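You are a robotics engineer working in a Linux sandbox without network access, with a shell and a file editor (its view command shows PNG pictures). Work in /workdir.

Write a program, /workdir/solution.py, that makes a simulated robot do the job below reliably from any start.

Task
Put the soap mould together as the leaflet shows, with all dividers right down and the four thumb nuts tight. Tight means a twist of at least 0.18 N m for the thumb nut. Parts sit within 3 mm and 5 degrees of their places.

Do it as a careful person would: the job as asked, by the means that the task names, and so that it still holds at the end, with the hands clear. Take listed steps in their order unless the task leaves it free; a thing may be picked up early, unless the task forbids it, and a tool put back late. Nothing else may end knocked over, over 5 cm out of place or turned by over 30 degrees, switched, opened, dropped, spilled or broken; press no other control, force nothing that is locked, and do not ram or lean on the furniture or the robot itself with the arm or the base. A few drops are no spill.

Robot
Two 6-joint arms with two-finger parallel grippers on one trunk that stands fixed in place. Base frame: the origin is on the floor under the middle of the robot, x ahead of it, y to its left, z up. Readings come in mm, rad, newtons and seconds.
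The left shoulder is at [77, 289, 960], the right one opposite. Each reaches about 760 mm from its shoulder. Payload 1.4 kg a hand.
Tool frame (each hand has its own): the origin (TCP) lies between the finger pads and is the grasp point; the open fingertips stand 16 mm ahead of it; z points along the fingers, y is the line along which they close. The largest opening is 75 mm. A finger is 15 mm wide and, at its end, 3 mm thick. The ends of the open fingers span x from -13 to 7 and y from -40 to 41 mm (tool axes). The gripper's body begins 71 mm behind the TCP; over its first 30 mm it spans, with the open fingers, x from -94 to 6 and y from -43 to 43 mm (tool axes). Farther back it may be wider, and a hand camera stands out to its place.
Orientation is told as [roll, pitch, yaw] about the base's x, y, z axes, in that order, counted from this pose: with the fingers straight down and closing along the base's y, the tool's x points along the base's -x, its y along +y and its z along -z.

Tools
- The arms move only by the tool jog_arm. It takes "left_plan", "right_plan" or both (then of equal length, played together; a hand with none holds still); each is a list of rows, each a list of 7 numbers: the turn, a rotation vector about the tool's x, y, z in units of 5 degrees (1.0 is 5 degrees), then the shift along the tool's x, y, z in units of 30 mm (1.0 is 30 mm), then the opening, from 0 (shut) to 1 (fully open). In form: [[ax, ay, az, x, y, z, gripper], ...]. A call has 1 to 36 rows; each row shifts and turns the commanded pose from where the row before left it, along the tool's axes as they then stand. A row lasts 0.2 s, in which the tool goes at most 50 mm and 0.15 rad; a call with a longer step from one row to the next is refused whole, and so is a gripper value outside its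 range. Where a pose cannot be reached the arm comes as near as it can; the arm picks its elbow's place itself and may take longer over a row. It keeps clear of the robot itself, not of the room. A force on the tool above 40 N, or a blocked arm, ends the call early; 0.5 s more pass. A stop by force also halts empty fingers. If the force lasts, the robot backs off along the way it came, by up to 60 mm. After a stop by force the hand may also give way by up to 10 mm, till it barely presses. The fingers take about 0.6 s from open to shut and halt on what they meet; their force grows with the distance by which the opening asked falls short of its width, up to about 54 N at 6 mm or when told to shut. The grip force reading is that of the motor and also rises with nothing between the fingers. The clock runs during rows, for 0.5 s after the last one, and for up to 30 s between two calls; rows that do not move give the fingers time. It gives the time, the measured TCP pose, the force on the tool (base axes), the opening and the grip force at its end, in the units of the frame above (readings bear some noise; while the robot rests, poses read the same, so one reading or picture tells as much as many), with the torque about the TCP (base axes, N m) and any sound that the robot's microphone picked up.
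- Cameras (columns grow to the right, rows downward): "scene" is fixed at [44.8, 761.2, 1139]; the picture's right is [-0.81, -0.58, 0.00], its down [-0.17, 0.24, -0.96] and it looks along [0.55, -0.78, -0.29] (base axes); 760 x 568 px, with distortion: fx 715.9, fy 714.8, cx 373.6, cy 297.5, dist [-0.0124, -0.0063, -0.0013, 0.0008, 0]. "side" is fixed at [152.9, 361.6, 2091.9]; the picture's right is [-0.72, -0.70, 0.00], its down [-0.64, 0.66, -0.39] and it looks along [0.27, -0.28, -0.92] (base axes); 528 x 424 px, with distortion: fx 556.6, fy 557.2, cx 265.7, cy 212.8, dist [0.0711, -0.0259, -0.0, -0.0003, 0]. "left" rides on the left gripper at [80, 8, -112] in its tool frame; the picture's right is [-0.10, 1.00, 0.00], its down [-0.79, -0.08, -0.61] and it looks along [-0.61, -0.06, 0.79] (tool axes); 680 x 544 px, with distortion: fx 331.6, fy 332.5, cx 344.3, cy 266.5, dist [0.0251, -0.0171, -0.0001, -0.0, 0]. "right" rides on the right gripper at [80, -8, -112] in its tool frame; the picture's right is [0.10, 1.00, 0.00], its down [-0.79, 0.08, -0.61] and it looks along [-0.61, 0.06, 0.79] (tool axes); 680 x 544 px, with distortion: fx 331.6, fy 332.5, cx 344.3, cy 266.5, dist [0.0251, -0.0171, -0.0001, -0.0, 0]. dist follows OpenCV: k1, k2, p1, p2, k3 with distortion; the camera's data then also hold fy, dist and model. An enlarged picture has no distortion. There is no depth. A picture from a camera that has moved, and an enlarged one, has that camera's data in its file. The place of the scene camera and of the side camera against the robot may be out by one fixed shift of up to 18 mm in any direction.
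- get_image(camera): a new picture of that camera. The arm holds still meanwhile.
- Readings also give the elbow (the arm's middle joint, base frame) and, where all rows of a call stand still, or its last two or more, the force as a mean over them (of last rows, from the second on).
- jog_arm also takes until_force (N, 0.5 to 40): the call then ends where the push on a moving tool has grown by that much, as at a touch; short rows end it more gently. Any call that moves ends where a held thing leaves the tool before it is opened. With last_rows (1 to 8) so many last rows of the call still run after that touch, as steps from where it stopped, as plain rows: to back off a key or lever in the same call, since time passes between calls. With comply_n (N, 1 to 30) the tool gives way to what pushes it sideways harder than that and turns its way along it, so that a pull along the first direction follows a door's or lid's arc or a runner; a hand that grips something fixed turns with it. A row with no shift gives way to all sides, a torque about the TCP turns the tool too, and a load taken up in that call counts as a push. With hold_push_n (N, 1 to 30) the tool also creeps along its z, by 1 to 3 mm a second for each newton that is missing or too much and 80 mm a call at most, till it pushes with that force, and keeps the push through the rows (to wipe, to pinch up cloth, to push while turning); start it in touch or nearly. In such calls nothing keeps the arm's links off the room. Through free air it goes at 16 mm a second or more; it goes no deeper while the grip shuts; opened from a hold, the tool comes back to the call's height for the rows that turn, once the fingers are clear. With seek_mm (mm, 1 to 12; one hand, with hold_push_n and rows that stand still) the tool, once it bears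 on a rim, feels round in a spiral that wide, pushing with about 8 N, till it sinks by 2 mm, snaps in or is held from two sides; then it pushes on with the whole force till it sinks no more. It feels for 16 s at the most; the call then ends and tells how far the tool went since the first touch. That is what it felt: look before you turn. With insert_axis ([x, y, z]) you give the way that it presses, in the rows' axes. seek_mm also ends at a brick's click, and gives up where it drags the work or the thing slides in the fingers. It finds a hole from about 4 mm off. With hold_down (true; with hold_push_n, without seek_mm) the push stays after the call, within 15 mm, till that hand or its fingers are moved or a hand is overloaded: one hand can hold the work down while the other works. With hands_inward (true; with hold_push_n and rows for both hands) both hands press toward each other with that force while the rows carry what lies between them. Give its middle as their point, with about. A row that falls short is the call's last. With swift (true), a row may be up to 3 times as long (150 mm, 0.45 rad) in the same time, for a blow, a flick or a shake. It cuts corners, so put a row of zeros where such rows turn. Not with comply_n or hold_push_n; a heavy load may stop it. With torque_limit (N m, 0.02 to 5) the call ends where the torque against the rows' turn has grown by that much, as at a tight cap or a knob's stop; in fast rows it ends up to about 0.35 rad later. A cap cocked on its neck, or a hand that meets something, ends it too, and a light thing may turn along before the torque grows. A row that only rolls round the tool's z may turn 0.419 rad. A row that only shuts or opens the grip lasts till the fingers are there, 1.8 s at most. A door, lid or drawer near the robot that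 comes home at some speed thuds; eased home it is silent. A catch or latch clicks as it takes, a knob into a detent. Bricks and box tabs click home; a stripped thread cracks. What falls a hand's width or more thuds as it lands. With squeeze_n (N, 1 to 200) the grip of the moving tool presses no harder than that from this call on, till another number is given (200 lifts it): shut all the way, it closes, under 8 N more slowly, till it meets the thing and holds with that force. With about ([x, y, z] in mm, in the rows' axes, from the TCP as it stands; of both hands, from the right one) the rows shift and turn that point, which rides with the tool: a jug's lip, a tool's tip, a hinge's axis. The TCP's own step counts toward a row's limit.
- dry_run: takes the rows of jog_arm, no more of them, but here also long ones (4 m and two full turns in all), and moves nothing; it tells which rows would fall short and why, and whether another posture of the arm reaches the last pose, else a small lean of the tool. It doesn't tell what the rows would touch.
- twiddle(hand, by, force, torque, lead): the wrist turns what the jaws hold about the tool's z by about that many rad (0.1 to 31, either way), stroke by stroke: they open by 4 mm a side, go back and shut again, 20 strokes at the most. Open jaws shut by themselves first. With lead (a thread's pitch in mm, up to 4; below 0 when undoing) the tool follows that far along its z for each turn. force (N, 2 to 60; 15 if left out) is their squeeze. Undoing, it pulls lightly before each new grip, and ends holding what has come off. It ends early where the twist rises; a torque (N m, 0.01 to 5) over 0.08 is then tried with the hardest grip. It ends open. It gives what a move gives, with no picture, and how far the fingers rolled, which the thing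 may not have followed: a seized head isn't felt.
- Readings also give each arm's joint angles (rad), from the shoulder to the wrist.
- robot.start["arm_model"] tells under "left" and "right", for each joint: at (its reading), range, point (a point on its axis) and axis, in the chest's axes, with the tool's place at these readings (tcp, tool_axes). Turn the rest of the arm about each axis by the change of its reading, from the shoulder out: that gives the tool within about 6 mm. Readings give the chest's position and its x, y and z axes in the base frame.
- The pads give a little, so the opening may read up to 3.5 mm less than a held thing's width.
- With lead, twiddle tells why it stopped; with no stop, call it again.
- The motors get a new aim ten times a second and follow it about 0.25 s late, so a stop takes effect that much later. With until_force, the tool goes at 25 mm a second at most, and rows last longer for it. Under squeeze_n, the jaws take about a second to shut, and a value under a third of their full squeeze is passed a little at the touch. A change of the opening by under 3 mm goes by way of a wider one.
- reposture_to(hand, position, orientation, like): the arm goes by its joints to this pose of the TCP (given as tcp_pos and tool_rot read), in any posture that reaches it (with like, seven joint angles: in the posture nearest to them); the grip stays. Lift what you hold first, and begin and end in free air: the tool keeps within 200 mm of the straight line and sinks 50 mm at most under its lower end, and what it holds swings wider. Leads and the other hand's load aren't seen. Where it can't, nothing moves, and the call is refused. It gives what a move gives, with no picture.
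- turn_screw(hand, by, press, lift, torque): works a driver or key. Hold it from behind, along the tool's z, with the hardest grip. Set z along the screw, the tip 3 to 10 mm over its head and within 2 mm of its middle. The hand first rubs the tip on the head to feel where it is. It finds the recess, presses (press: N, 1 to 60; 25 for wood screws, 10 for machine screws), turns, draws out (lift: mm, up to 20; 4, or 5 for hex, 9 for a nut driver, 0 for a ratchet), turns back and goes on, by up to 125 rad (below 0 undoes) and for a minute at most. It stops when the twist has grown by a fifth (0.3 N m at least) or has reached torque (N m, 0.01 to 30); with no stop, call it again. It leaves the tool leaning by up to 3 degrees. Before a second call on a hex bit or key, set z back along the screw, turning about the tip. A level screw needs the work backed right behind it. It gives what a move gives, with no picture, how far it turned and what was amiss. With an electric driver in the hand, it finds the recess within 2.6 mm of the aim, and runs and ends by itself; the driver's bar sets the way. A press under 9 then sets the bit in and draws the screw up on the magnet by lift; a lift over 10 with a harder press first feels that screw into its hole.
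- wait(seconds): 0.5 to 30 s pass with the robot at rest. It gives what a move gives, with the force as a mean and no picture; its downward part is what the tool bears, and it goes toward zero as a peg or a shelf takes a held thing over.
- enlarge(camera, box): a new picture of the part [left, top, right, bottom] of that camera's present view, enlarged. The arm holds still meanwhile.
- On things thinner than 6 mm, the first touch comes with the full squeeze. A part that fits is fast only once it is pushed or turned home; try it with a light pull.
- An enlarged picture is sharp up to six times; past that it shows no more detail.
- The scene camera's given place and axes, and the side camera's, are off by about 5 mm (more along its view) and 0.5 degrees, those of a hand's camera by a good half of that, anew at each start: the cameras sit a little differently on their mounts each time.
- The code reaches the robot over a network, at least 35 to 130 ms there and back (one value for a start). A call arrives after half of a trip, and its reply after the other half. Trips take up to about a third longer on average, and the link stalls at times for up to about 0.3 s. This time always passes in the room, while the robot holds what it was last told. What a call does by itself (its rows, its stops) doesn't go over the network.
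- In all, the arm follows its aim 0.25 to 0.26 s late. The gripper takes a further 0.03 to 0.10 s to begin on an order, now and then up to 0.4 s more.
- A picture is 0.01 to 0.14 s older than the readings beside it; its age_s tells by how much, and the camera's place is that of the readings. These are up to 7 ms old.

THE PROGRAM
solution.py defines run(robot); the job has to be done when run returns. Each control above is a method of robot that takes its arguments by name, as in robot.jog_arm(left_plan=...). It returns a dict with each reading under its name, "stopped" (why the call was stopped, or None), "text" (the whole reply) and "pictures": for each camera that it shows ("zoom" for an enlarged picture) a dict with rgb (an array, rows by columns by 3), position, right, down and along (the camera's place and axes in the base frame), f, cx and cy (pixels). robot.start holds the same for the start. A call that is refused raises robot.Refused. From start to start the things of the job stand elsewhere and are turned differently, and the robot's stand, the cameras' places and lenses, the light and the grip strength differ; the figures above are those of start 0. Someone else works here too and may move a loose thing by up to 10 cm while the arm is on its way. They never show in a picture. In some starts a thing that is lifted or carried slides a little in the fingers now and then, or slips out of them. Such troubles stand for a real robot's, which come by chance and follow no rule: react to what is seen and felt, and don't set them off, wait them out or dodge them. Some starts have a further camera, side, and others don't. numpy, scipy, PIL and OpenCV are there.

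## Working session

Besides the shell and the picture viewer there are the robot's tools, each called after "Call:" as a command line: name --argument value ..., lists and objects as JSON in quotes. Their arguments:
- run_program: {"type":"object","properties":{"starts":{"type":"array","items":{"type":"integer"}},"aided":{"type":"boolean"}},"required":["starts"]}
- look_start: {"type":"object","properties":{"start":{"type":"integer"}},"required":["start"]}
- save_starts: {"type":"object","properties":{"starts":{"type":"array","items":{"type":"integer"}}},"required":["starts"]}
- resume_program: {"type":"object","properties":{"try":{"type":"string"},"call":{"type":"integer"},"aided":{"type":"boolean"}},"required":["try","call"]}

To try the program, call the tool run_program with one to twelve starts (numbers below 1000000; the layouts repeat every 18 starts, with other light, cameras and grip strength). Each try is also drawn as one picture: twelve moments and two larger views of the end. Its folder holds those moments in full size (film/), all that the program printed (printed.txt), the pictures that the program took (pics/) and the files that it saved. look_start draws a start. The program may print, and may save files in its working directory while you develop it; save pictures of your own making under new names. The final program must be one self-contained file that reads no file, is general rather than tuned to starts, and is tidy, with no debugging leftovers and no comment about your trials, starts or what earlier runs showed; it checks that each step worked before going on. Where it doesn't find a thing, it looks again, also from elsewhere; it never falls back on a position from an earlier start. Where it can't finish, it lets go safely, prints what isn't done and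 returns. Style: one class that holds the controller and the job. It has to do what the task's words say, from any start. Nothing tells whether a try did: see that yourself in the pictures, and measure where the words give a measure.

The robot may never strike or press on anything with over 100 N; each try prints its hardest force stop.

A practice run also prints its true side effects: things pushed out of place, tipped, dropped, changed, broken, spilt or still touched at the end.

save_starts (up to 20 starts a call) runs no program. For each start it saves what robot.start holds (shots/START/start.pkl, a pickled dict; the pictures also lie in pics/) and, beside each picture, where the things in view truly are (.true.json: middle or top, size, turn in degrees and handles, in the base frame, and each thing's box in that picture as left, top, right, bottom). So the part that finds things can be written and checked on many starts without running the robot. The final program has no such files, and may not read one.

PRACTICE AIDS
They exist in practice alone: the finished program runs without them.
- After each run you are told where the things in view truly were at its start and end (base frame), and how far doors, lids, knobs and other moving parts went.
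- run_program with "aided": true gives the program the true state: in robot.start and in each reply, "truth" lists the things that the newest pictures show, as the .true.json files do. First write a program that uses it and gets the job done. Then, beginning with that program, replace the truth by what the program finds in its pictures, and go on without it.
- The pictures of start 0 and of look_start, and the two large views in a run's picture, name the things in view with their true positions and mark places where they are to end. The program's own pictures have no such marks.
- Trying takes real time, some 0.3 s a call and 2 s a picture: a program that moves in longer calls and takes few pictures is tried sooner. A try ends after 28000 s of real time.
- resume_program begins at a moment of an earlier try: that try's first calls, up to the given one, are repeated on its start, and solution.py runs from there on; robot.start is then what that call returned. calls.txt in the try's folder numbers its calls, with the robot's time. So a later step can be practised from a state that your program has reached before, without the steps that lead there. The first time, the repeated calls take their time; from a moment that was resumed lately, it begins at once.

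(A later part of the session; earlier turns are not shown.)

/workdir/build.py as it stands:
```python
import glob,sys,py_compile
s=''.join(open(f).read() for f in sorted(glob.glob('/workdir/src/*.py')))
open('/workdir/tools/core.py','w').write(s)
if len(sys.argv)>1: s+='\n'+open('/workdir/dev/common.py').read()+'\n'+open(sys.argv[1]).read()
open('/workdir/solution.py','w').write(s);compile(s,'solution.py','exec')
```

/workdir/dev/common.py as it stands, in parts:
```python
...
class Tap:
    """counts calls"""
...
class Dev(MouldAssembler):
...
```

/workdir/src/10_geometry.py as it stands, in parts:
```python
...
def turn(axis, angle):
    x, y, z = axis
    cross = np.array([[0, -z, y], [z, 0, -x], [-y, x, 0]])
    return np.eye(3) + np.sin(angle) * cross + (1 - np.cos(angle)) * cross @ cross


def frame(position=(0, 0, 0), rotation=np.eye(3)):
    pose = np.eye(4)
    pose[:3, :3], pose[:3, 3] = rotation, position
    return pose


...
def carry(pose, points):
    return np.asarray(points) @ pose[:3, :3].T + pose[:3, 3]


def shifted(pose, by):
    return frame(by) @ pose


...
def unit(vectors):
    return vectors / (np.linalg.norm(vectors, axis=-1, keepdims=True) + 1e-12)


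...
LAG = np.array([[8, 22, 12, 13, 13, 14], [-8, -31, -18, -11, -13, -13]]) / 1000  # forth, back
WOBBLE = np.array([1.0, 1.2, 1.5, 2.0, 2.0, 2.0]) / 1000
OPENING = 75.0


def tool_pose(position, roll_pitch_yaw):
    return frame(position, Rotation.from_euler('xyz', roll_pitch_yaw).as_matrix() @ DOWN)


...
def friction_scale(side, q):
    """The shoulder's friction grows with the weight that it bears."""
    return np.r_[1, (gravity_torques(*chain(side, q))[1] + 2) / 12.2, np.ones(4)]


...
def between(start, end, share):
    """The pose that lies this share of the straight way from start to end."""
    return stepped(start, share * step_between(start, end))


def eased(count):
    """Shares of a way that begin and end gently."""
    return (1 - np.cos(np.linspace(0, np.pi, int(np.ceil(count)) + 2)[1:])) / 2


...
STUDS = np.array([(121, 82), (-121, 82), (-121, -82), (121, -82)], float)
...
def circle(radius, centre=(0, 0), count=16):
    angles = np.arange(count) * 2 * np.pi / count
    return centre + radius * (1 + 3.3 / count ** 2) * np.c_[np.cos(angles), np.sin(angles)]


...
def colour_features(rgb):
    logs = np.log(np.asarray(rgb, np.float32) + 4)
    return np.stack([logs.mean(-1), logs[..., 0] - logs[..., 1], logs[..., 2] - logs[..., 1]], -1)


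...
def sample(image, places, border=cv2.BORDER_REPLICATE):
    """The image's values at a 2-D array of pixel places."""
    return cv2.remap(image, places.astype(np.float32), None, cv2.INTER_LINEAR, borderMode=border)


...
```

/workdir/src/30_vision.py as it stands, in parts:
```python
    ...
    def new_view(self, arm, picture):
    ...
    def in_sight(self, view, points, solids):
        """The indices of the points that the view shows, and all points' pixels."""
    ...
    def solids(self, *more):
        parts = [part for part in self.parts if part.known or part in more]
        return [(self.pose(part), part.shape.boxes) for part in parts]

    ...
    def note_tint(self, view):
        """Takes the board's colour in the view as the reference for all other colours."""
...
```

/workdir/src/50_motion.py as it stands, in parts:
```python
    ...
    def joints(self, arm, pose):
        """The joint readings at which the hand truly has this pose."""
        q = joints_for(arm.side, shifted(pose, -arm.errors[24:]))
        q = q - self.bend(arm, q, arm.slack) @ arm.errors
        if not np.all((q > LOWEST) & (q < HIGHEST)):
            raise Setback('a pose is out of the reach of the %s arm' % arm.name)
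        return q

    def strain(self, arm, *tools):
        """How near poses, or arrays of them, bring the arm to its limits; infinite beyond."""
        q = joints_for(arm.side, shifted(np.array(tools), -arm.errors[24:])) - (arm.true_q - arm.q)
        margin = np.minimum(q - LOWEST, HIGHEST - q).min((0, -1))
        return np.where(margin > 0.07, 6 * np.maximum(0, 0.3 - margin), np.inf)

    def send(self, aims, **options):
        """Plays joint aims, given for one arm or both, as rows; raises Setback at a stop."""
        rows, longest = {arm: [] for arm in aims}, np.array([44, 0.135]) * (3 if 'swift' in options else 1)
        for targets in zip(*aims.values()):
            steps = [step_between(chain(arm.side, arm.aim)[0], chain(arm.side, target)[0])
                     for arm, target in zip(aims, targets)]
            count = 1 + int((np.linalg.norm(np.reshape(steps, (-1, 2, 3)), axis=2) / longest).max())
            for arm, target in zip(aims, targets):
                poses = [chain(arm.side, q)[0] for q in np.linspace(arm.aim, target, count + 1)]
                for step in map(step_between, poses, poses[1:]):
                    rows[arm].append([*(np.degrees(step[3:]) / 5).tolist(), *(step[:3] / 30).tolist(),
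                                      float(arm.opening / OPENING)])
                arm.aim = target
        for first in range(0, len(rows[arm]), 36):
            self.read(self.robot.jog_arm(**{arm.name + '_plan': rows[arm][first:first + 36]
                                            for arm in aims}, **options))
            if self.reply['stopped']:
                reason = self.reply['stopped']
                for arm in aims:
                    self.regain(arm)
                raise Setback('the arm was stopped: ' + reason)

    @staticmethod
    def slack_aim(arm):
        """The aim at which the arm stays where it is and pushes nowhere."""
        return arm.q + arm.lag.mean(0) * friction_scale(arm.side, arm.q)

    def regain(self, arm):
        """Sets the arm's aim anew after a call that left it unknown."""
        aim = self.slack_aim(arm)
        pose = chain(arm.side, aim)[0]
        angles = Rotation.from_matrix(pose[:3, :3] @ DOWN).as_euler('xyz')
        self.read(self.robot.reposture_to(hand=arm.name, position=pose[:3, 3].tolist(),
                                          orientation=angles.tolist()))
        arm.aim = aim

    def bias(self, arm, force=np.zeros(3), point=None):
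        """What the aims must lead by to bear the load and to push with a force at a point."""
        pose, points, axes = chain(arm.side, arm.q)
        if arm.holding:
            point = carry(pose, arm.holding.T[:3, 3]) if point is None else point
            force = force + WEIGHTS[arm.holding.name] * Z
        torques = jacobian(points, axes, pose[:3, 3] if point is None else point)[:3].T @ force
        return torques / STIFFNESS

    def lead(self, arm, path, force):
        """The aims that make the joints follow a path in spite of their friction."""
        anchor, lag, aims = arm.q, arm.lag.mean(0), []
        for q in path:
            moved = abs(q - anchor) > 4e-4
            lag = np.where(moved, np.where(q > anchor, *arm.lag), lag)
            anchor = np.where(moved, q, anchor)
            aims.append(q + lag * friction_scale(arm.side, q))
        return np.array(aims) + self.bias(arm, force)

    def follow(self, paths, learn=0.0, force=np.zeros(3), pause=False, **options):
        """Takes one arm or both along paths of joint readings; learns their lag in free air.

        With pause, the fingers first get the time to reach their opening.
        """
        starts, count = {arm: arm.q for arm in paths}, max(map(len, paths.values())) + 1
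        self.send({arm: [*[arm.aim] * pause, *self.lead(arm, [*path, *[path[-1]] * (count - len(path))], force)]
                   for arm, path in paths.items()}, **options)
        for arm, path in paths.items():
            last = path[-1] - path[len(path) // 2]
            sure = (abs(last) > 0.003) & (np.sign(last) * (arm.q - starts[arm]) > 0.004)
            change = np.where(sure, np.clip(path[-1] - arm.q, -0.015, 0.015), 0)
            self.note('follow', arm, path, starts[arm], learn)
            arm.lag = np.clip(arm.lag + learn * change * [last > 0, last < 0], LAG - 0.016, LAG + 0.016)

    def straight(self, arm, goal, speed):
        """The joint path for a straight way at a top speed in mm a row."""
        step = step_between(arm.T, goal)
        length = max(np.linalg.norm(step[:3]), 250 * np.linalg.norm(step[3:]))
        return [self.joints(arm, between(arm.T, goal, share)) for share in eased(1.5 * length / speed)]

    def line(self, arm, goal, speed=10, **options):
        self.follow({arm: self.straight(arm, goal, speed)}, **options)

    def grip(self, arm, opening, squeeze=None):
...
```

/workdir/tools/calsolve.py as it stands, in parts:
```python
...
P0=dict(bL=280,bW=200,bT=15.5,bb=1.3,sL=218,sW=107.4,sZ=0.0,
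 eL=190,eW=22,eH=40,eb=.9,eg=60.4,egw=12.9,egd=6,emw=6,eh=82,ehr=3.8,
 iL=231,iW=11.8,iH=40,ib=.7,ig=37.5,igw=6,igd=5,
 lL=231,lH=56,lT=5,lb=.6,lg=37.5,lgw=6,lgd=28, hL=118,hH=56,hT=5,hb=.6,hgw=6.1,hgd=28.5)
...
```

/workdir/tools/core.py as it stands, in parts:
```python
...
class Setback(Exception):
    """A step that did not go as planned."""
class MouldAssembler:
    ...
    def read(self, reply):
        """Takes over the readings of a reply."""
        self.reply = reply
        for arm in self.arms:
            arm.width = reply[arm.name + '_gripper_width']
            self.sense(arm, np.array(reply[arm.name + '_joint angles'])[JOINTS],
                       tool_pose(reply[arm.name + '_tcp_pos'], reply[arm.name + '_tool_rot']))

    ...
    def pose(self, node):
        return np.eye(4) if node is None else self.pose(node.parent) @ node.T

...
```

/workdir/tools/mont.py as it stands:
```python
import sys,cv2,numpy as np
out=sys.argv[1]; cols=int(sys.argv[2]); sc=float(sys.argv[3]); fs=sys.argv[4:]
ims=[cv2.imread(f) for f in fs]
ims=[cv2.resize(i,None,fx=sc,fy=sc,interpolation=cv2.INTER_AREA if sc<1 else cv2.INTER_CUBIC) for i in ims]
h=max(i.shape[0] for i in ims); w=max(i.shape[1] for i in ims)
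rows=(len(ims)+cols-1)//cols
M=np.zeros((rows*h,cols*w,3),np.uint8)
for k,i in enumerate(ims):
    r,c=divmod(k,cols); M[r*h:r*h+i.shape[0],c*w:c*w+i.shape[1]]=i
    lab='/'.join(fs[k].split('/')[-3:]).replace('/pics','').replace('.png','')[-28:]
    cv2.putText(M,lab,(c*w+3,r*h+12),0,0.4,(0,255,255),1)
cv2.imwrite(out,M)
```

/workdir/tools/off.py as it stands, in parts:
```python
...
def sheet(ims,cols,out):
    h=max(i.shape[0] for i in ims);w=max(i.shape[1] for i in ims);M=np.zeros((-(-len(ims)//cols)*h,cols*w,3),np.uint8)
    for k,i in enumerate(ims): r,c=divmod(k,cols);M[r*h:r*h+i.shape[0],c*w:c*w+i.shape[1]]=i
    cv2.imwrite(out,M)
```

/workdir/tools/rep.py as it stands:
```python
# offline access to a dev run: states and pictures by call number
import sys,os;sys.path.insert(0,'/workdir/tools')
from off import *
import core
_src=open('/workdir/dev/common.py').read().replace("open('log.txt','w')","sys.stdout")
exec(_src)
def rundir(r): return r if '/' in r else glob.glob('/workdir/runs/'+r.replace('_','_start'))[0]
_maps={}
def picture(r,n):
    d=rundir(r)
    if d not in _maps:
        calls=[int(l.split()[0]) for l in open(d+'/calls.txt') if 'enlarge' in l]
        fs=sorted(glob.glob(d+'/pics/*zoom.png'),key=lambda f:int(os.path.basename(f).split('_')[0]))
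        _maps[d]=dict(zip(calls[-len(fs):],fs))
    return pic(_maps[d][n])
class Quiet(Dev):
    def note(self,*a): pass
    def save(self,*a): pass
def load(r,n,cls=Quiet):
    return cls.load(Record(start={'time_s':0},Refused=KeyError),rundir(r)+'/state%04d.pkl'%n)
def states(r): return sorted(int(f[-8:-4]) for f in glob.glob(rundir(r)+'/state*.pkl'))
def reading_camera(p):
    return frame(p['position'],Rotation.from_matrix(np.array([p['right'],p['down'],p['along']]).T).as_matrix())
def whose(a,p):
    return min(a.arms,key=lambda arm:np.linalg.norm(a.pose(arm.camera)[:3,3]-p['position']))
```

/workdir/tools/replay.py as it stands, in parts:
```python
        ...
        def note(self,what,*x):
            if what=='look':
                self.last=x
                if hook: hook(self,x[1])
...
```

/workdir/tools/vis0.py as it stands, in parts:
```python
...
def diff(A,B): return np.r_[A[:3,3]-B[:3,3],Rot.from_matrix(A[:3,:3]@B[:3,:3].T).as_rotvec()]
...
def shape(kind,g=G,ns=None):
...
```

```bash
cd /workdir && cat tools/t17.py; ls runs/018_start2/ | tr '\n' ' ' | cut -c1-1500; python3 tools/mont.py v/m.jpg 2 1 runs/018_start2/o0073_l.jpg runs/018_start2/o0074_r.jpg runs/018_start2/o0156_*.jpg runs/018_start2/o0157_*.jpg || (ls runs/018_start2/o007*)
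```

```text
from rep import *
def residual_image(a,v,found,sc=1.5,gain=20):
    im=cv2.resize(v.rgb[:,:,::-1],None,fx=sc,fy=sc,interpolation=cv2.INTER_CUBIC)
    for e in found:
        if e.view is not v: continue
        miss=a.misfit(e,e.lines)[0]
        for p,nn,m,w in zip((e.spots+.5)*sc-.5,e.normals,miss,e.weights):
            if w>.1: cv2.line(im,tuple((p*16).astype(int).tolist()),tuple(((p+nn*np.clip(m,-2,2)*gain)*16).astype(int).tolist()),(255,0,0) if m>0 else (0,0,255),1,cv2.LINE_AA,4)
    return im
if __name__=='__main__':
  r=sys.argv[1]
  for n in map(int,sys.argv[2:]):
    a=load(r,n);holder=next(x for x in a.arms if x.holding);part=holder.holding
    print('state',n,part.name,'offsets',a.offsets(part).round(1).tolist())
    vs=[]
    for k in (n,n+1):
        p=picture(r,k);v=a.new_view(whose(a,p),p);a.note_tint(v);vs.append(v)
        print('  view',k,v.arm.name,v.focal,v.tint,'reading moved',step_between(chain(v.arm.side,v.arm.q)[0],reading_camera(p)).round(3)*[1,1,1,1e3,1e3,1e3])
    for x in a.arms: a.loosen(x,np.r_[np.zeros(18),[.01]*6,[3]*3])
    a.loosen(part,[3,3,3,.03,.03,.03]);parts=[part]+a.mould()
    for q in parts[2:]: a.loosen(q,[1,1,.3,.01,.002,.005])
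    for _ in range(2):
        c=a.cov.copy();f=a.fit(vs,parts);c,a.cov=a.cov,c
    print('  joint',a.offsets(part).round(1).tolist(),[np.round(a.agreement(f,x),2) for x in parts],step_between(inverse(holder.take.hold),part.T).round(3)*[1,1,1,1e3,1e3,1e3])
    sheet([residual_image(a,v,f,1.2) for v in vs],2,'/workdir/v/m.jpg')
calls.txt film film.png follows.pkl log.txt o0005_l.jpg o0006_r.jpg o0008_l.jpg o0009_r.jpg o0011_l.jpg o0012_r.jpg o0014_l.jpg o0016_r.jpg o0024_l.jpg o0025_r.jpg o0028_r.jpg o0034_l.jpg o0035_r.jpg o0037_l.jpg o0038_r.jpg o0040_l.jpg o0041_r.jpg o0043_l.jpg o0044_r.jpg o0053_l.jpg o0055_l.jpg o0057_l.jpg o0060_r.jpg o0063_r.jpg o0070_l.jpg o0071_r.jpg o0073_l.jpg o0074_r.jpg o0076_l.jpg o0077_r.jpg o0089_l.jpg o0090_r.jpg o0102_l.jpg o0103_r.jpg o0115_l.jpg o0116_r.jpg o0128_l.jpg o0133_l.jpg o0134_r.jpg o0136_l.jpg o0137_r.jpg o0139_l.jpg o0141_l.jpg o0144_r.jpg o0147_l.jpg o0153_r.jpg o0154_l.jpg o0156_r.jpg o0157_l.jpg o0159_r.jpg o0160_l.jpg o0172_r.jpg o0173_l.jpg o0185_r.jpg o0186_l.jpg o0197_r.jpg o0198_l.jpg o0203_r.jpg o0208_r.jpg o0209_l.jpg o0211_r.jpg o0212_l.jpg o0214_r.jpg o0215_l.jpg o0220_r.jpg o0222_r.jpg o0224_r.jpg o0227_l.jpg o0231_l.jpg o0232_l.jpg o0235_l.jpg o0236_r.jpg o0238_l.jpg o0239_r.jpg o0241_l.jpg o0242_r.jpg o0244_l.jpg o0245_r.jpg o0248_l.jpg o0255_r.jpg o0256_l.jpg o0258_r.jpg o0259_l.jpg o0261_r.jpg o0262_l.jpg o0269_l.jpg o0271_l.jpg o0272_r.jpg o0274_l.jpg o0275_r.jpg o0277_l.jpg o0278_r.jpg o0280_l.jpg o0281_r.jpg o0284_l.jpg o0290_r.jpg o0291_l.jpg o0293_r.jpg o0294_l.jpg o0296_r.jpg o0298_r.jpg o0300_r.jpg o0303_l.jpg pics printed.txt solution.py state0012.pkl state0025.pkl state0031.pkl state0040.pkl state0043.pkl state0060.pkl state0066.pkl state0067.pkl state0076.pkl state0089.pkl state0102.pkl state0115.pkl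 state0130.pkl state0144
```

View /workdir/v/m.jpg

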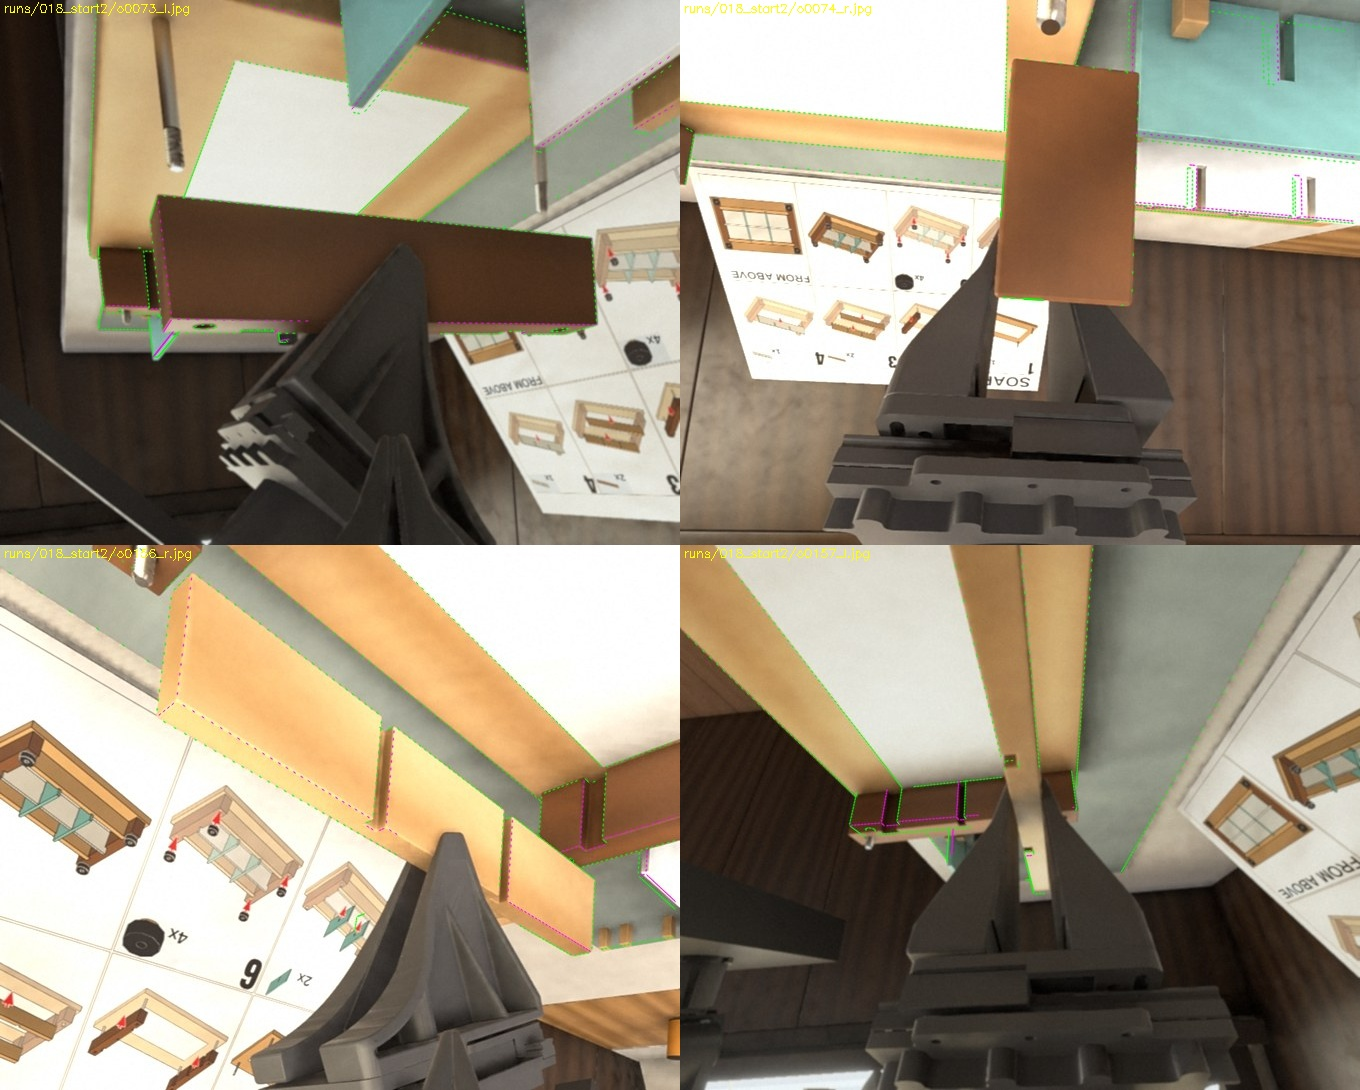

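```bash
cd /workdir/tools && cat > t18.py <<'EOF'
from rep import *
import re
ims=[]
for r,ns in (('018_2',(40,76,89)),('018_0',None),('018_14',None)):
    S=states(r)
    if ns is None:
        ns=[int(l.split()[0]) for l in open(rundir(r)+'/log.txt') if 'saved caught' in l or 'saved step' in l][1:8:2]
    for n in ns:
        a=load(r,n)
        try: p=picture(r,n)
        except KeyError: continue
        v=a.new_view(whose(a,p),p);a.note_tint(v)
        for s in STUDS:
            pts=carry(a.pose(a.base),[[*s,z] for z in (5,25,45)]);sh,sp=a.in_sight(v,pts,[x for x in a.solids() if x[1] is not a.base.shape.boxes])
            if len(sh)>=2:
                c=sp[1].astype(int);im=cv2.getRectSubPix(v.rgb[:,:,::-1],(130,130),(float(c[0]),float(c[1])))
                ims.append(cv2.resize(im,None,fx=2,fy=2,interpolation=cv2.INTER_CUBIC))
                line=carry(a.pose(a.base),[[*s,z] for z in np.arange(5,45)]);sh,sp=a.in_sight(v,line,[x for x in a.solids() if x[1] is not a.base.shape.boxes])
                f=colour_features(sample(v.smooth,sp[None,sh]))[0]-v.tint;print(r,n,f.mean(0),f.std(0))
sheet(ims[:15],5,'/workdir/v/m.jpg')
EOF
python3 t18.py
```

```text
018_2 40 [-0.23  0.22 -0.18] [0.15 0.05 0.08]
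018_2 40 [-0.37  0.26 -0.22] [0.27 0.04 0.09]
018_2 76 [-0.26  0.13 -0.05] [0.26 0.05 0.05]
018_2 89 [-0.25  0.13 -0.05] [0.22 0.06 0.06]
018_0 25 [-0.18  0.21 -0.17] [0.08 0.06 0.08]
018_0 25 [ 0.08  0.21 -0.19] [0.27 0.09 0.12]
018_0 45 [-0.01  0.16 -0.11] [0.11 0.06 0.07]
018_14 25 [ 0.03  0.16 -0.14] [0.26 0.09 0.12]
018_14 25 [-0.2   0.21 -0.19] [0.09 0.07 0.09]
018_14 25 [ 0.16  0.19 -0.16] [0.32 0.1  0.13]
018_14 45 [-0.05  0.19 -0.15] [0.12 0.06 0.1 ]
018_14 56 [-0.09  0.15 -0.1 ] [0.18 0.03 0.04]
018_14 56 [-0.4   0.18 -0.13] [0.05 0.05 0.07]
018_14 71 [-0.02  0.2  -0.17] [0.14 0.05 0.07]
018_14 71 [-0.09  0.22 -0.22] [0.11 0.06 0.07]
```

View /workdir/v/m.jpg

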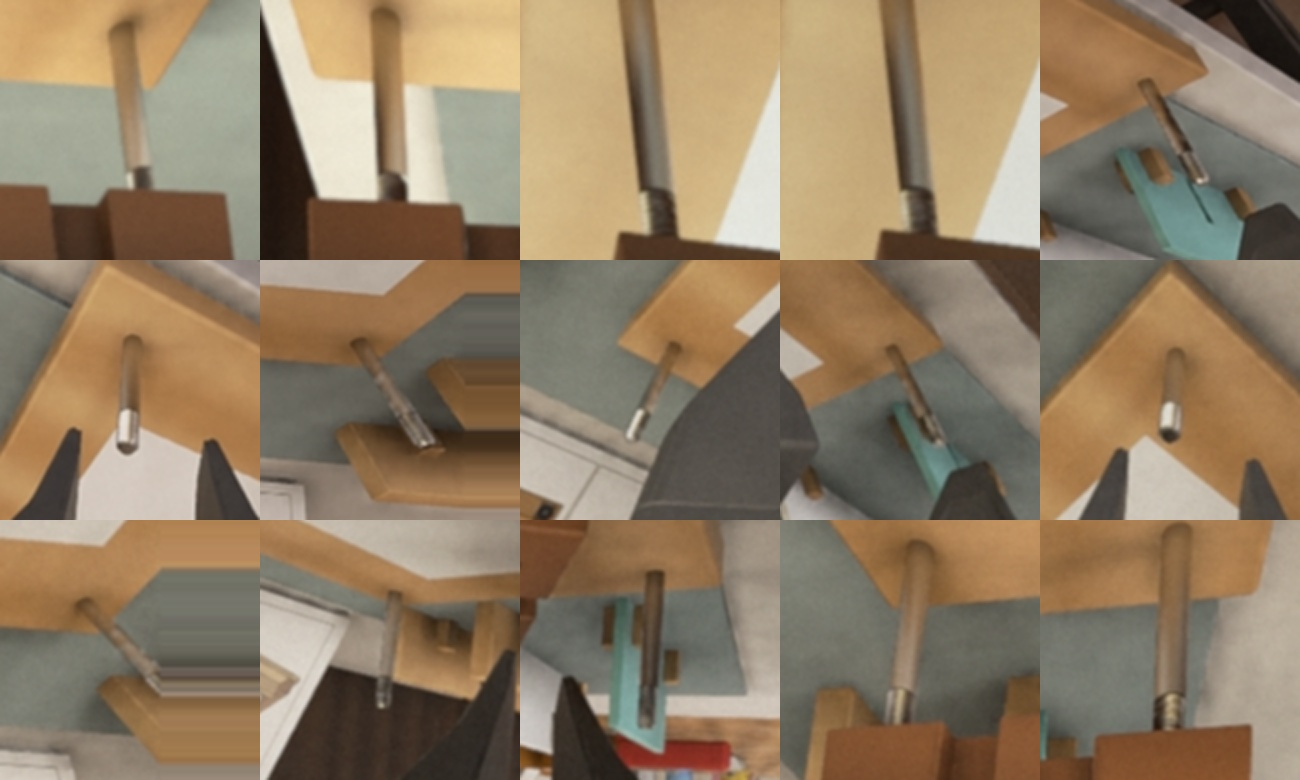

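```bash
cd /workdir && for s in 0 2 14; do echo == $s; grep -n "SETBACK\|!!" runs/018_start$s/log.txt | cut -c1-170 | awk '{k=$4$5$6$7$8$9; if(k!=p)print; p=k}' | head -24; done; sed -n '/^61 /,/^70 /p' runs/018_start2/log.txt | cut -c1-170
```

```text
== 0
107:51 125.2 SETBACK the end has slipped
237:137 247.9 SETBACK the end does not go in
513:325 412.9 SETBACK a pose is out of the reach of the left arm
515:326 414.2 SETBACK there is no free way for the left arm
575:357 482.3 SETBACK the side has turned in the fingers
616:388 574.6 SETBACK the arm was stopped: stopped in row 2 (left hand): the force on the tool passed its limit at 40 N (the readings are from after the stop); the comman
662:410 625.8 SETBACK the side has slipped
708:430 675.8 SETBACK the arm was stopped: stopped in row 11 (left hand): the held thing left the tool; the commanded pose is now the measured one
890:508 858.4 SETBACK the side cannot be reached
938:529 914.0 SETBACK the side has slipped
985:550 965.2 SETBACK the arm was stopped: stopped in row 10 (left hand): the held thing left the tool; the commanded pose is now the measured one
1035:574 1021.9 SETBACK the side has slipped
1073:586 1042.1 SETBACK the side cannot be reached
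1119:606 1093.2 SETBACK the arm was stopped: stopped in row 9 (left hand): the held thing left the tool; the commanded pose is now the measured one
1169:626 1122.2 SETBACK row 15 steps farther than a row can; nothing moved
1179:631 1134.3 SETBACK the side is not where it was
== 2
137:66 141.1 SETBACK there is no free way for the right arm
222:129 211.8 SETBACK the end does not go in
331:204 308.3 SETBACK the side does not go in
370:227 339.7 SETBACK the side does not sit right
382:232 350.7 SETBACK the side is not where it was
446:262 414.9 SETBACK the side has turned in the fingers
526:303 502.7 SETBACK the side cannot be reached
529:304 513.1 SETBACK there is no free way for the left arm
== 14
188:103 235.5 SETBACK the side does not sit right
799:516 803.6 SETBACK the long divider does not go in
910:581 924.2 SETBACK there is no free way for the left arm
61 130.0   go l 19 [-3 -1  6  0 -2 -3] [-333 -220   89  358  212  190] [-1.6  0.4 -1.4]
62 134.9   go r 20 [  5 -12  13 -18  -5   1] [-217  142   11 -419 -203 -361] [1.9 3.5 4.5]
63 134.9 look right si 0.40/131 SHAKEN board side table
64 138.1   go r 10 [ -2 -13  -3 -11   0  -3] [ 14  49 -48 -13   9   8] [ 5.5 -1.8  9.5]
65 139.1 gripped 21.6 [ 9.9   2.17  3.31 -0.01  0.02  0.01]
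66 141.1   go r 6 [  0   5 -14  15   0  -1] [  0 -14 -10  24   0   0] [ 0.2 -0.1  0.4]
66 saved step
66 141.1 SETBACK there is no free way for the right arm
67 143.9   go r 9 [ 0 -4  6  0  0 -1] [  0 -22 -57  80   0   0] [-1.   0.   0.3]
67 saved setback
68 151.8   go r 32 [ 0  1 10 -6 22  2] [ 634   72  206 -246  650  735] [ 1.4 -3.6 -2. ]
69 156.1   go l 17 [  1  -1   3  -1 -11  -4] [   3   -3  244 -410 -395 -352] [-1.  -1.7  0.4]
70 156.1 look left en 0.63/98 ba 0.89/297
```

```bash
cd /workdir && python3 - <<'EOF'
import pickle,numpy as np
np.set_printoptions(suppress=True,linewidth=200,precision=1)
for s in (0,2,14):
    F=pickle.load(open(f'runs/018_start{s}/follows.pkl','rb'))
    big=np.array([abs(f['path'][-1]-f['q'])*1e3 for f in F if abs(f['path'][-1]-f['start']).max()>.4])
    print(s,len(big),'travel resid pct50/90/100',*np.percentile(big,[50,90,100],axis=0))
    sl=np.array([(f['path'][-1]-f['q'])*1e3 for f in F if f['learn']==.9]);print('  learn .9 rms',np.sqrt((sl**2).mean(0)),len(sl))
EOF
grep -A0 "lowered" runs/018_start14/log.txt | cut -c1-100 | head -70 | awk '{printf "%s | ", $0; if(NR%2==0)print ""}'
```

```text
0 151 travel resid pct50/90/100 [ 5.9  6.6 11.7 10.1  7.4  4.6] [ 46.4  89.   97.2 107.   42.1  42.2] [ 937.5 1169.8 1401.3  719.1 1286.4 2472.2]
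  learn .9 rms [ 6.4  8.9 25.2 27.8  5.7  7.7] 8
2 44 travel resid pct50/90/100 [1.8 1.9 4.2 5.1 3.1 2.7] [ 5.3  7.3 11.7 11.5 13.3  6.5] [10.1 12.1 28.  40.9 22.3 10.8]
  learn .9 rms [2.2 6.2 8.4 7.5 4.3 3.4] 7
14 56 travel resid pct50/90/100 [2.8 3.1 5.4 6.4 3.8 2.7] [ 8.2  8.5 13.5 14.4  9.5  5.9] [13.6 18.6 35.5 33.1 17.3 20.8]
  learn .9 rms [2.8 6.  9.7 7.  4.2 2.7] 16
36 98.0 lowered 62.5 [[2.8, 3.2, 67.3], [2.8, 3.5, 65.0]] | -- | 
39 102.7 lowered 43.5 [[0.4, 0.3, 43.9], [0.4, 0.3, 43.4]] | -- | 
41 106.8 lowered -5 [[-0.4, -1.0, -0.2], [-0.4, -0.9, -0.2]] | -- | 
67 176.9 lowered 62.5 [[-1.0, -0.4, 62.6], [-1.0, -1.0, 62.6]] | -- | 
70 180.6 lowered 43.5 [[0.6, -0.7, 48.4], [0.6, -1.1, 48.8]] | -- | 
79 189.1 lowered -5 [[1.0, -0.7, 0.5], [1.0, -0.5, -0.1]] | -- | 
94 224.8 lowered 53.0 [[0.2, 1.1, 54.7], [0.2, 1.1, 54.2]] | -- | 
97 228.8 lowered 34.0 [[1.7, -0.5, 33.2], [1.7, -1.8, 33.8]] | -- | 
99 232.2 lowered -5 [[-1.7, -1.9, -0.4], [-1.7, -1.7, 0.7]] | -- | 
115 262.9 lowered 53.0 [[0.6, -1.2, 54.6], [0.6, -2.7, 55.7]] | -- | 
118 267.5 lowered 34.0 [[0.1, -1.0, 34.8], [0.1, -0.4, 35.5]] | -- | 
120 270.8 lowered -5 [[-1.0, -1.8, -0.4], [-1.0, -1.9, 0.9]] | -- | 
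137 315.1 lowered 53.0 [[-0.3, -1.6, 53.6], [-0.3, -1.6, 52.7]] | -- | 
140 319.2 lowered 34.0 [[-3.4, -1.6, 36.0], [-3.4, -3.4, 37.8]] | -- | 
169 342.1 lowered -5 [[3.1, -1.4, 1.4], [3.2, -2.0, -2.6]] | -- | 
185 373.2 lowered 53.0 [[-1.7, 0.2, 51.9], [-1.7, 1.0, 52.1]] | -- | 
188 376.8 lowered 34.0 [[-1.5, 1.1, 38.4], [-1.5, 0.4, 38.5]] | -- | 
195 383.2 lowered -5 [[3.5, -1.2, 1.2], [3.5, -2.1, -0.8]] | -- | 
211 415.7 lowered 53.0 [[-3.2, -0.1, 50.4], [-3.2, -1.4, 51.8]] | -- | 
214 419.5 lowered 34.0 [[0.6, 0.3, 39.3], [0.6, 0.4, 39.5]] | -- | 
223 426.7 lowered -5 [[4.1, -2.5, 1.4], [4.1, -2.5, -1.6]] | -- | 
225 428.9 lowered -12 [[3.9, -1.0, 0.6], [3.9, -0.8, -2.0]] | -- | 
241 462.0 lowered 53.0 [[-0.7, 1.0, 54.0], [-0.7, 0.2, 52.7]] | -- | 
244 465.9 lowered 34.0 [[0.1, -2.1, 38.6], [0.1, -1.1, 38.6]] | -- | 
261 480.5 lowered -5 [[3.2, -0.5, 1.6], [3.2, -2.2, 0.0]] | -- | 
277 513.6 lowered 53.0 [[-1.0, -0.2, 53.4], [-1.0, -0.7, 52.7]] | -- | 
280 517.5 lowered 34.0 [[-1.9, -1.5, 38.1], [-1.9, -1.7, 39.7]] | -- | 
311 542.5 lowered -5 [[3.9, -2.4, 1.3], [4.0, -3.3, -1.6]] | -- | 
313 545.1 lowered -12 [[3.5, -1.5, 0.5], [3.5, -0.8, -1.6]] | -- | 
329 579.0 lowered 53.0 [[-1.0, 0.7, 54.4], [-1.0, -0.1, 52.9]] | -- | 
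332 582.9 lowered 34.0 [[-0.7, -0.3, 37.4], [-0.7, 0.6, 39.3]] | -- | 
353 600.5 lowered -5 [[3.7, -2.5, 1.1], [3.8, -2.1, -0.4]] | -- | 
369 634.5 lowered 53.0 [[-1.6, 1.4, 54.3], [-1.6, 0.0, 53.2]] | -- | 
372 638.4 lowered 34.0 [[-2.0, -1.6, 36.5], [-2.0, -1.6, 39.4]] | -- | 
407 666.5 lowered -5 [[2.2, -1.9, -0.6], [2.2, -2.3, -0.9]] | -- | 
```

```bash
cd /workdir
python3 - <<'EOF'
p='src/50_motion.py';s=open(p).read()
old=s[s.index("        for first in range(0, len(rows[arm]), 36):"):s.index("    @staticmethod\n    def slack_aim")]
new='''        for first in range(0, len(rows[arm]), 36):
            try:
                self.read(self.robot.jog_arm(**{arm.name + '_plan': rows[arm][first:first + 36]
                                                for arm in aims}, **options))
                trouble = self.reply['stopped']
            except self.robot.Refused as refusal:
                trouble = str(refusal)
            if trouble:
                for arm in self.arms:
                    self.regain(arm)
                raise Setback('the arm was stopped: ' + trouble)

'''
s=s.replace(old,new)
old=s[s.index("        self.read(self.robot.reposture_to("):s.index("    def bias(")]
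new='''        with contextlib.suppress(self.robot.Refused):
            self.read(self.robot.reposture_to(hand=arm.name, position=pose[:3, 3].tolist(),
                                              orientation=angles.tolist()))
        arm.aim = aim

'''
s=s.replace(old,new)
old=s[s.index("    def lead("):s.index("    def straight(")]
new='''    def lead(self, arm, path, force):
        """The aims that make the joints follow a path in spite of their friction."""
        anchor, arm.ways, aims = arm.q, np.zeros(6), []
        for q in path:
            moved = abs(q - anchor) > STEP
            arm.ways = np.where(moved, np.sign(q - anchor), arm.ways)
            anchor = np.where(moved, q, anchor)
            lag = np.select([arm.ways > 0, arm.ways < 0], arm.lag, arm.lag.mean(0))
            aims.append(q + lag * friction_scale(arm.side, q))
        return np.array(aims) + self.bias(arm, force)

    def follow(self, paths, learn=0.0, force=np.zeros(3), pause=False, **options):
        """Takes one arm or both along paths of joint readings; learns their lag in free air.

        With pause, the fingers first get the time to reach their opening.
        """
        starts, count = {arm: arm.q for arm in paths}, max(map(len, paths.values())) + 1
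        self.send({arm: [*[arm.aim] * pause, *self.lead(arm, [*path, *[path[-1]] * (count - len(path))], force)]
                   for arm, path in paths.items()}, **options)
        for arm, path in paths.items():
            self.note('follow', arm, path, starts[arm], learn)
            change = learn * np.clip(path[-1] - arm.q, -0.015, 0.015) * [arm.ways > 0, arm.ways < 0]
            arm.lag = np.clip(arm.lag + change, LAG - 0.016, LAG + 0.016)

    def descent(self, arm, goal, speed, last_speed):
        """The joint path down to a pose, in mm a row, that gets right above it early on."""
        drop = arm.T[2, 3] - goal[2, 3]
        count = int(2 * abs(drop) / (speed + last_speed)) + 3
        shares = np.cumsum(np.linspace(speed, last_speed, count))
        above = shifted(goal, drop * Z)
        return [self.joints(arm, shifted(between(arm.T, above, min(1, 3 * share)), -share * drop * Z))
                for share in shares / shares[-1]]

'''
s=s.replace(old,new)
open(p,'w').write(s)
p='src/10_geometry.py';s=open(p).read()
s=s.replace("OPENING = 75.0\n","STEP = np.array([0.9, 0.6, 0.6, 1.0, 1.5, 2.0]) / 1000  # smaller moves aren't worth making\nOPENING = 75.0\n")
open(p,'w').write(s)
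EOF
cat > dev/e6.py <<'EOF'
def run(robot):
    a=Dev(Tap(robot));a.note=lambda *x:None;rng=np.random.default_rng(int(robot.start['left_tcp_pos'][0]*10));out=[]
    V={'A':[(13,4,2,.9),(-6,3,1.5,0)],'B':[(16,3,1.5,.8),(7,1.5,1.5,.6),(-5,1.5,1.5,0)],'C':[(9,4,1.2,.8),(-5,1.5,1.2,0)]}
    for trial in range(8):
        G={}
        for arm in a.arms:
            while True:
                g=tool_pose((rng.uniform(330,460),arm.side*rng.uniform(130,200),905),np.radians([arm.side*rng.uniform(-25,10),rng.uniform(-25,10),-arm.side*rng.uniform(-10,90)]))
                if a.strain(arm,g,shifted(g,45*Z))<1: break
            G[arm]=g
        for name,stages in V.items():
            for arm in a.arms: arm.lag=LAG.copy()
            far={arm:a.joints(arm,shifted(G[arm],[*rng.normal(0,12,2)-[15,0],60])) for arm in a.arms}
            a.follow({arm:[arm.q+s*(far[arm]-arm.q) for s in eased(2+9*max(abs(far[x]-x.q).max() for x in a.arms))] for arm in a.arms})
            a.follow({arm:a.straight(arm,shifted(G[arm],30*Z),25) for arm in a.arms})
            H=dict(G)
            for k,(lift,v0,v1,learn) in enumerate(stages):
                sd=[3,.7,.3][k]
                H={arm:shifted(H[arm],[*rng.normal(0,sd,2),0])@frame(rotation=turn(Z,rng.normal(0,sd/250))) for arm in a.arms}
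                P={arm:a.descent(arm,shifted(H[arm],lift*Z),v0,v1) for arm in a.arms}
                a.follow(P,learn=learn)
                for arm in a.arms:
                    W=shifted(H[arm],lift*Z);f0=[[0,0,25],[100,0,25],[-100,0,25]]
                    d=carry(arm.T,f0)-carry(W,f0);rad=unit((arm.T[:3,3]-arm.links[0])*[1,1,0])
                    out.append((name,k,trial,arm.side,d[0]@rad,d[0]@np.cross(Z,rad),d[0][2],np.linalg.norm((d[1]-d[2])[:2])/2,(P[arm][-1]-arm.q)*1e3,(P[arm][-1]-P[arm][len(P[arm])//2])*1e3))
    pickle.dump(out,open('out.pkl','wb'))
    for name,stages in V.items():
        for k in range(len(stages)):
            r=[o for o in out if o[:2]==(name,k)];print(name,k,np.sqrt(np.mean([np.square(o[4:8]) for o in r],0)),np.sqrt(np.mean([o[8]**2 for o in r],0)).round(1))
EOF
python3 build.py dev/e6.py
```

```text
(no output)
```

Call:
run_program --starts '[1]'

```text
start 1: the program ran to its end; ended at 259 s after 104 calls; force stops 0; side effects: none; picture: runs/019_start1/film.png
truly, at the start (base frame, mm): mould base middle [477.0, 75.0, 779.0], turned -90.0 degrees; mould end middle [694.0, -196.0, 764.0], turned 160.0 degrees; mould side middle [680.0, 426.0, 764.0], turned 59.0 degrees; short divider middle [406.0, 318.0, 774.0], turned -90.0 degrees; mould end middle [419.0, -387.0, 764.0], turned 67.0 degrees; mould side middle [546.0, 373.0, 766.0], turned -90.0 degrees; short divider middle [406.0, -162.0, 774.0], turned -90.0 degrees; long divider middle [486.0, 373.0, 774.0], turned -90.0 degrees; thumb nut middle [495.0, -112.0, 755.0], turned -46.0 degrees; thumb nut middle [476.0, -187.0, 755.0], turned -90.0 degrees; thumb nut middle [476.0, -247.0, 755.0], turned -90.0 degrees; thumb nut middle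 [622.0, -313.0, 755.0], turned -131.0 degrees; mould kit board middle [506.0, 78.0, 752.0], turned -90.0 degrees
truly, at the end (base frame, mm): mould base middle [477.0, 75.0, 779.0], turned -90.0 degrees; mould end middle [694.0, -196.0, 764.0], turned 160.0 degrees; mould side middle [680.0, 426.0, 764.0], turned 59.0 degrees; short divider middle [406.0, 318.0, 774.0], turned -90.0 degrees; mould end middle [419.0, -387.0, 764.0], turned 67.0 degrees; mould side middle [546.0, 373.0, 766.0], turned -90.0 degrees; short divider middle [406.0, -162.0, 774.0], turned -90.0 degrees; long divider middle [486.0, 373.0, 774.0], turned -90.0 degrees; thumb nut middle [495.0, -112.0, 755.0], turned -46.0 degrees; thumb nut middle [476.0, -187.0, 755.0], turned -90.0 degrees; thumb nut middle [476.0, -247.0, 755.0], turned -90.0 degrees; thumb nut middle [622.0, -313.0, 755.0], turned -131.0 degrees; mould kit board middle [506.0, 78.0, 752.0], turned -90.0 degrees; soap mould leaflet middle [767.0, 80.0, 873.0], turned -88.0 degrees
A 0 [0.98 1.05 0.97 0.44] [3.  8.8 9.4 7.3 1.4 3.1]
A 1 [0.71 1.11 0.81 0.38] [3.4 4.1 5.2 4.3 1.4 3.6]
B 0 [0.9  1.17 1.03 0.36] [3.  8.2 9.1 7.3 2.2 2.2]
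B 1 [0.65 1.29 1.13 0.33] [3.4 5.6 6.9 6.1 1.6 4.3]
B 2 [0.72 0.93 0.63 0.28] [2.7 3.6 4.4 3.8 1.3 2.6]
C 0 [1.04 1.38 1.02 0.33] [ 3.5  9.7 10.4  8.   1.6  4. ]
C 1 [0.59 0.97 0.81 0.33] [2.7 3.7 3.5 3.6 1.5 2. ]
```

```bash
cd /workdir && python3 - <<'EOF'
import pickle,numpy as np
np.set_printoptions(suppress=True,linewidth=200,precision=1)
o=pickle.load(open('runs/019_start1/out.pkl','rb'))
for side in (1,-1):
  for t in range(8):
    r=[x for x in o if x[2]==t and x[3]==side]
    print(side,t,'j1',np.array([x[8][0] for x in r]),'j6',np.array([x[8][5] for x in r]),'rad',np.array([x[4] for x in r]))
EOF
cat tools/lag.py | head -20; sed -n 1,12p runs/019_start1/calls.txt | cut -c1-200
```

```text
1 0 j1 [ 2.1 -5.4  4.5 -1.6  3.3 -0.2  1.3] j6 [-1.9 -5.4  2.7 -3.   6.4  0.9 -3.9] rad [ 0.6 -1.2 -0.7  0.4 -0.2 -0.3 -0.7]
1 1 j1 [ 6.3  0.3 -2.   5.4 -1.9 -1.   3.5] j6 [-0.6  2.5 -0.3  6.6  0.5 -0.1  2.9] rad [-0.6 -0.1 -1.4  0.9  0.3 -0.9  0.3]
1 2 j1 [ 0.3  0.5  2.9 -1.5  4.6  2.7 -1.1] j6 [ 3.2 -1.9  0.7 -0.3  0.4  0.7  1.2] rad [-0.4 -1.1 -0.4 -1.3  0.4 -1.  -0.6]
1 3 j1 [-4.5  6.1 -2.7  6.4  1.   7.1 -1.1] j6 [ 4.5 -1.3  2.9  4.7 -4.8  8.1  1. ] rad [-0.6 -0.3 -1.5 -0.8 -0.8 -1.4 -1.2]
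1 4 j1 [-4.2  0.8 -0.9  0.9 -5.5 -4.8  6.9] j6 [-0.3  0.4 -2.6  0.6 -0.3  1.5 -1. ] rad [-1.7 -1.2 -2.  -0.3 -0.2 -2.   0.1]
1 5 j1 [-0.1  4.   6.5  0.2  1.1  7.4  2.2] j6 [-2.9  8.5 -0.8  7.8  1.1  9.5  0.6] rad [-1.8 -1.  -0.7 -0.7 -1.1 -1.5  0.1]
1 6 j1 [ 1.8 -1.8  0.7  7.2  0.6  1.6  1. ] j6 [-0.8  3.4  3.6  1.  -0.4 -1.  -0.3] rad [-1.5 -0.9 -1.  -0.7 -1.3 -1.2  0. ]
1 7 j1 [ 3.7 -1.3  0.   4.1  0.8  5.2  0. ] j6 [-1.6 -0.8 -2.9 11.9  2.7  7.   2. ] rad [-0.5 -0.2 -0.9 -0.5 -0.8 -1.  -0.3]
-1 0 j1 [-2.8  5.  -1.4  0.6 -2.7 -1.8 -1.4] j6 [-1.7  0.  -2.8  0.2  0.7  0.9 -5. ] rad [1.  0.4 0.1 0.6 0.2 0.2 0.2]
-1 1 j1 [-1.5  0.6 -2.5  0.8 -2.6 -0.5 -0.9] j6 [-6.2  6.6  0.   1.1 -1.4 -3.4  0.1] rad [ 0.7  0.6 -0.   0.7  0.9 -0.   0.9]
-1 2 j1 [-1.7 -2.4  0.4 -3.7  0.4  2.1 -4.5] j6 [-3.6  1.9  0.9 -0.6  3.2 -2.8  1. ] rad [ 0.7 -0.7  0.2  0.7  0.4  1.1  0.7]
-1 3 j1 [-2.1  4.2  4.9 -1.6  2.5 -2.5 -0.1] j6 [-4.1  1.9 -2.3 -4.2  1.7 -3.4  0.2] rad [ 1.8 -0.6  0.6  0.2  0.2 -0.1 -0.4]
-1 4 j1 [-1.8  5.7  1.6  0.5 -3.9  0.2  0.2] j6 [-4.9  1.2  3.   0.2 -3.6  1.4 -0.5] rad [ 0.1 -0.3 -0.3 -0.2  1.1  0.5  0.7]
-1 5 j1 [ 0.6  3.6 -2.8  2.5 -1.9  3.8 -1.7] j6 [-2.2  1.7 -2.2  1.5  0.1  0.6 -0.2] rad [-0.1 -0.2  0.7 -0.1 -0.3 -0.5  0.5]
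-1 6 j1 [ 4.6 -1.9 -1.8  1.4 -3.1  0.4  3.8] j6 [ 1.2 -2.5 -1.3  0.8 -1.6  0.8  0.3] rad [ 0.1 -0.6 -0.6 -0.2  1.2  0.4  1.1]
-1 7 j1 [-0.9 -0.3 -3.4  3.7 -1.8  0.1  2. ] j6 [ 2.2 -3.9 -1.9  0.5 -1.   4.  -1.8] rad [0.8 0.3 0.6 0.8 0.3 1.5 0.2]
from off import *
R=[]
for k,f in enumerate(sys.argv[1:]):
    for e in pickle.load(open(f,'rb')):
        p=e['path'];last=p[-1]-p[len(p)//2];speed=np.abs(np.diff(np.vstack([e['start'],p]),axis=0)).max(0)
        pose,pts,ax=chain(e['side'],e['q']);G=gravity_torques(pose,pts,ax)
        w=jacobian(pts,ax,pose[:3,3])[:3].T@(WEIGHTS.get(e['hold'],0)*Z)/STIFFNESS
        R.append((f.split('start')[1].split('/')[0]+str(e['side']),(e['aim']-e['q']-w)*1e3,last,speed,G,e['learn'],e['q'],np.sign(p[-1]-p[max(0,len(p)-3)])))
key=np.array([r[0] for r in R]);E,D,S,G,Lr,Q,Sg=(np.array([r[i] for r in R]) for i in range(1,8))
for j in range(6):
  for nm,sel in (('slow',Lr>0),('fast',(Lr==0)&(S.max(1)>.04))):
    for sg in (1,-1):
        m=(D[:,j]*sg>.006)&sel&(Sg[:,j]==sg)
        if m.sum()<4: continue
        A=np.c_[np.ones(m.sum()),G[m,j]-G[:,j].mean()]
        if j in(0,5): A=A[:,:1]
        c=np.linalg.lstsq(A,E[m,j],rcond=None)[0];res=E[m,j]-A@c
        print(j,nm,sg,m.sum(),'G',G[:,j].mean().round(1),G[m,j].min().round(1),G[m,j].max().round(1),c,'res',res.std().round(1),[res[key[m]==k].mean().round(1) for k in sorted(set(key[m]))])
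1 3.6 s jog_arm
2 5.2 s jog_arm
3 7.7 s jog_arm
4 10.7 s jog_arm
5 12.7 s jog_arm
6 14.5 s jog_arm
7 17.1 s jog_arm
8 19.7 s jog_arm
9 22.7 s jog_arm
10 24.7 s jog_arm
11 26.3 s jog_arm
12 29.4 s jog_arm
```

```bash
cd /workdir && python3 - <<'EOF'
import pickle,numpy as np,glob,cv2
np.set_printoptions(suppress=True,linewidth=200,precision=1)
im=np.full((900,1500,3),255,np.uint8);cols=[(255,0,0),(0,0,255),(0,160,0),(200,0,200),(0,160,220),(0,0,0),(160,160,0),(90,90,255)]
for pi,j in enumerate((0,4,5)):
  k=0;y0=150+300*pi
  cv2.line(im,(0,y0),(1500,y0),(0,0,0));cv2.line(im,(750,y0-140),(750,y0+140),(0,0,0))
  for g in (-20,-10,10,20): cv2.line(im,(0,y0-7*g),(1500,y0-7*g),(220,220,220))
  for g in (1,3,10,30,100,300):
    for sg in(1,-1): x=int(750+sg*110*np.arcsinh(g/2));cv2.line(im,(x,y0-140),(x,y0+140),(220,220,220));cv2.putText(im,str(g),(x,y0+12),0,.4,(0,0,0))
  for f in ('018_start2','018_start14','015_start1','013_start1'):
    try: F=pickle.load(open(f'runs/{f}/follows.pkl','rb'))
    except: continue
    for side in (1,-1):
        for e in F:
            if e['side']!=side: continue
            p=np.r_[e['start'][j],e['path'][:,j]];d=np.diff(p)
            if abs(abs(d).sum()-abs(d.sum()))>.002: continue
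            x=750+110*np.arcsinh((p[-1]-p[0])*500);y=y0-7*(e['aim'][j]-e['q'][j])*1e3
            if abs(y-y0)<150: cv2.circle(im,(int(x),int(y)),3,cols[k],-1)
        k+=1
cv2.imwrite('v/m.png',im)
EOF
```

```text
(no output)
```

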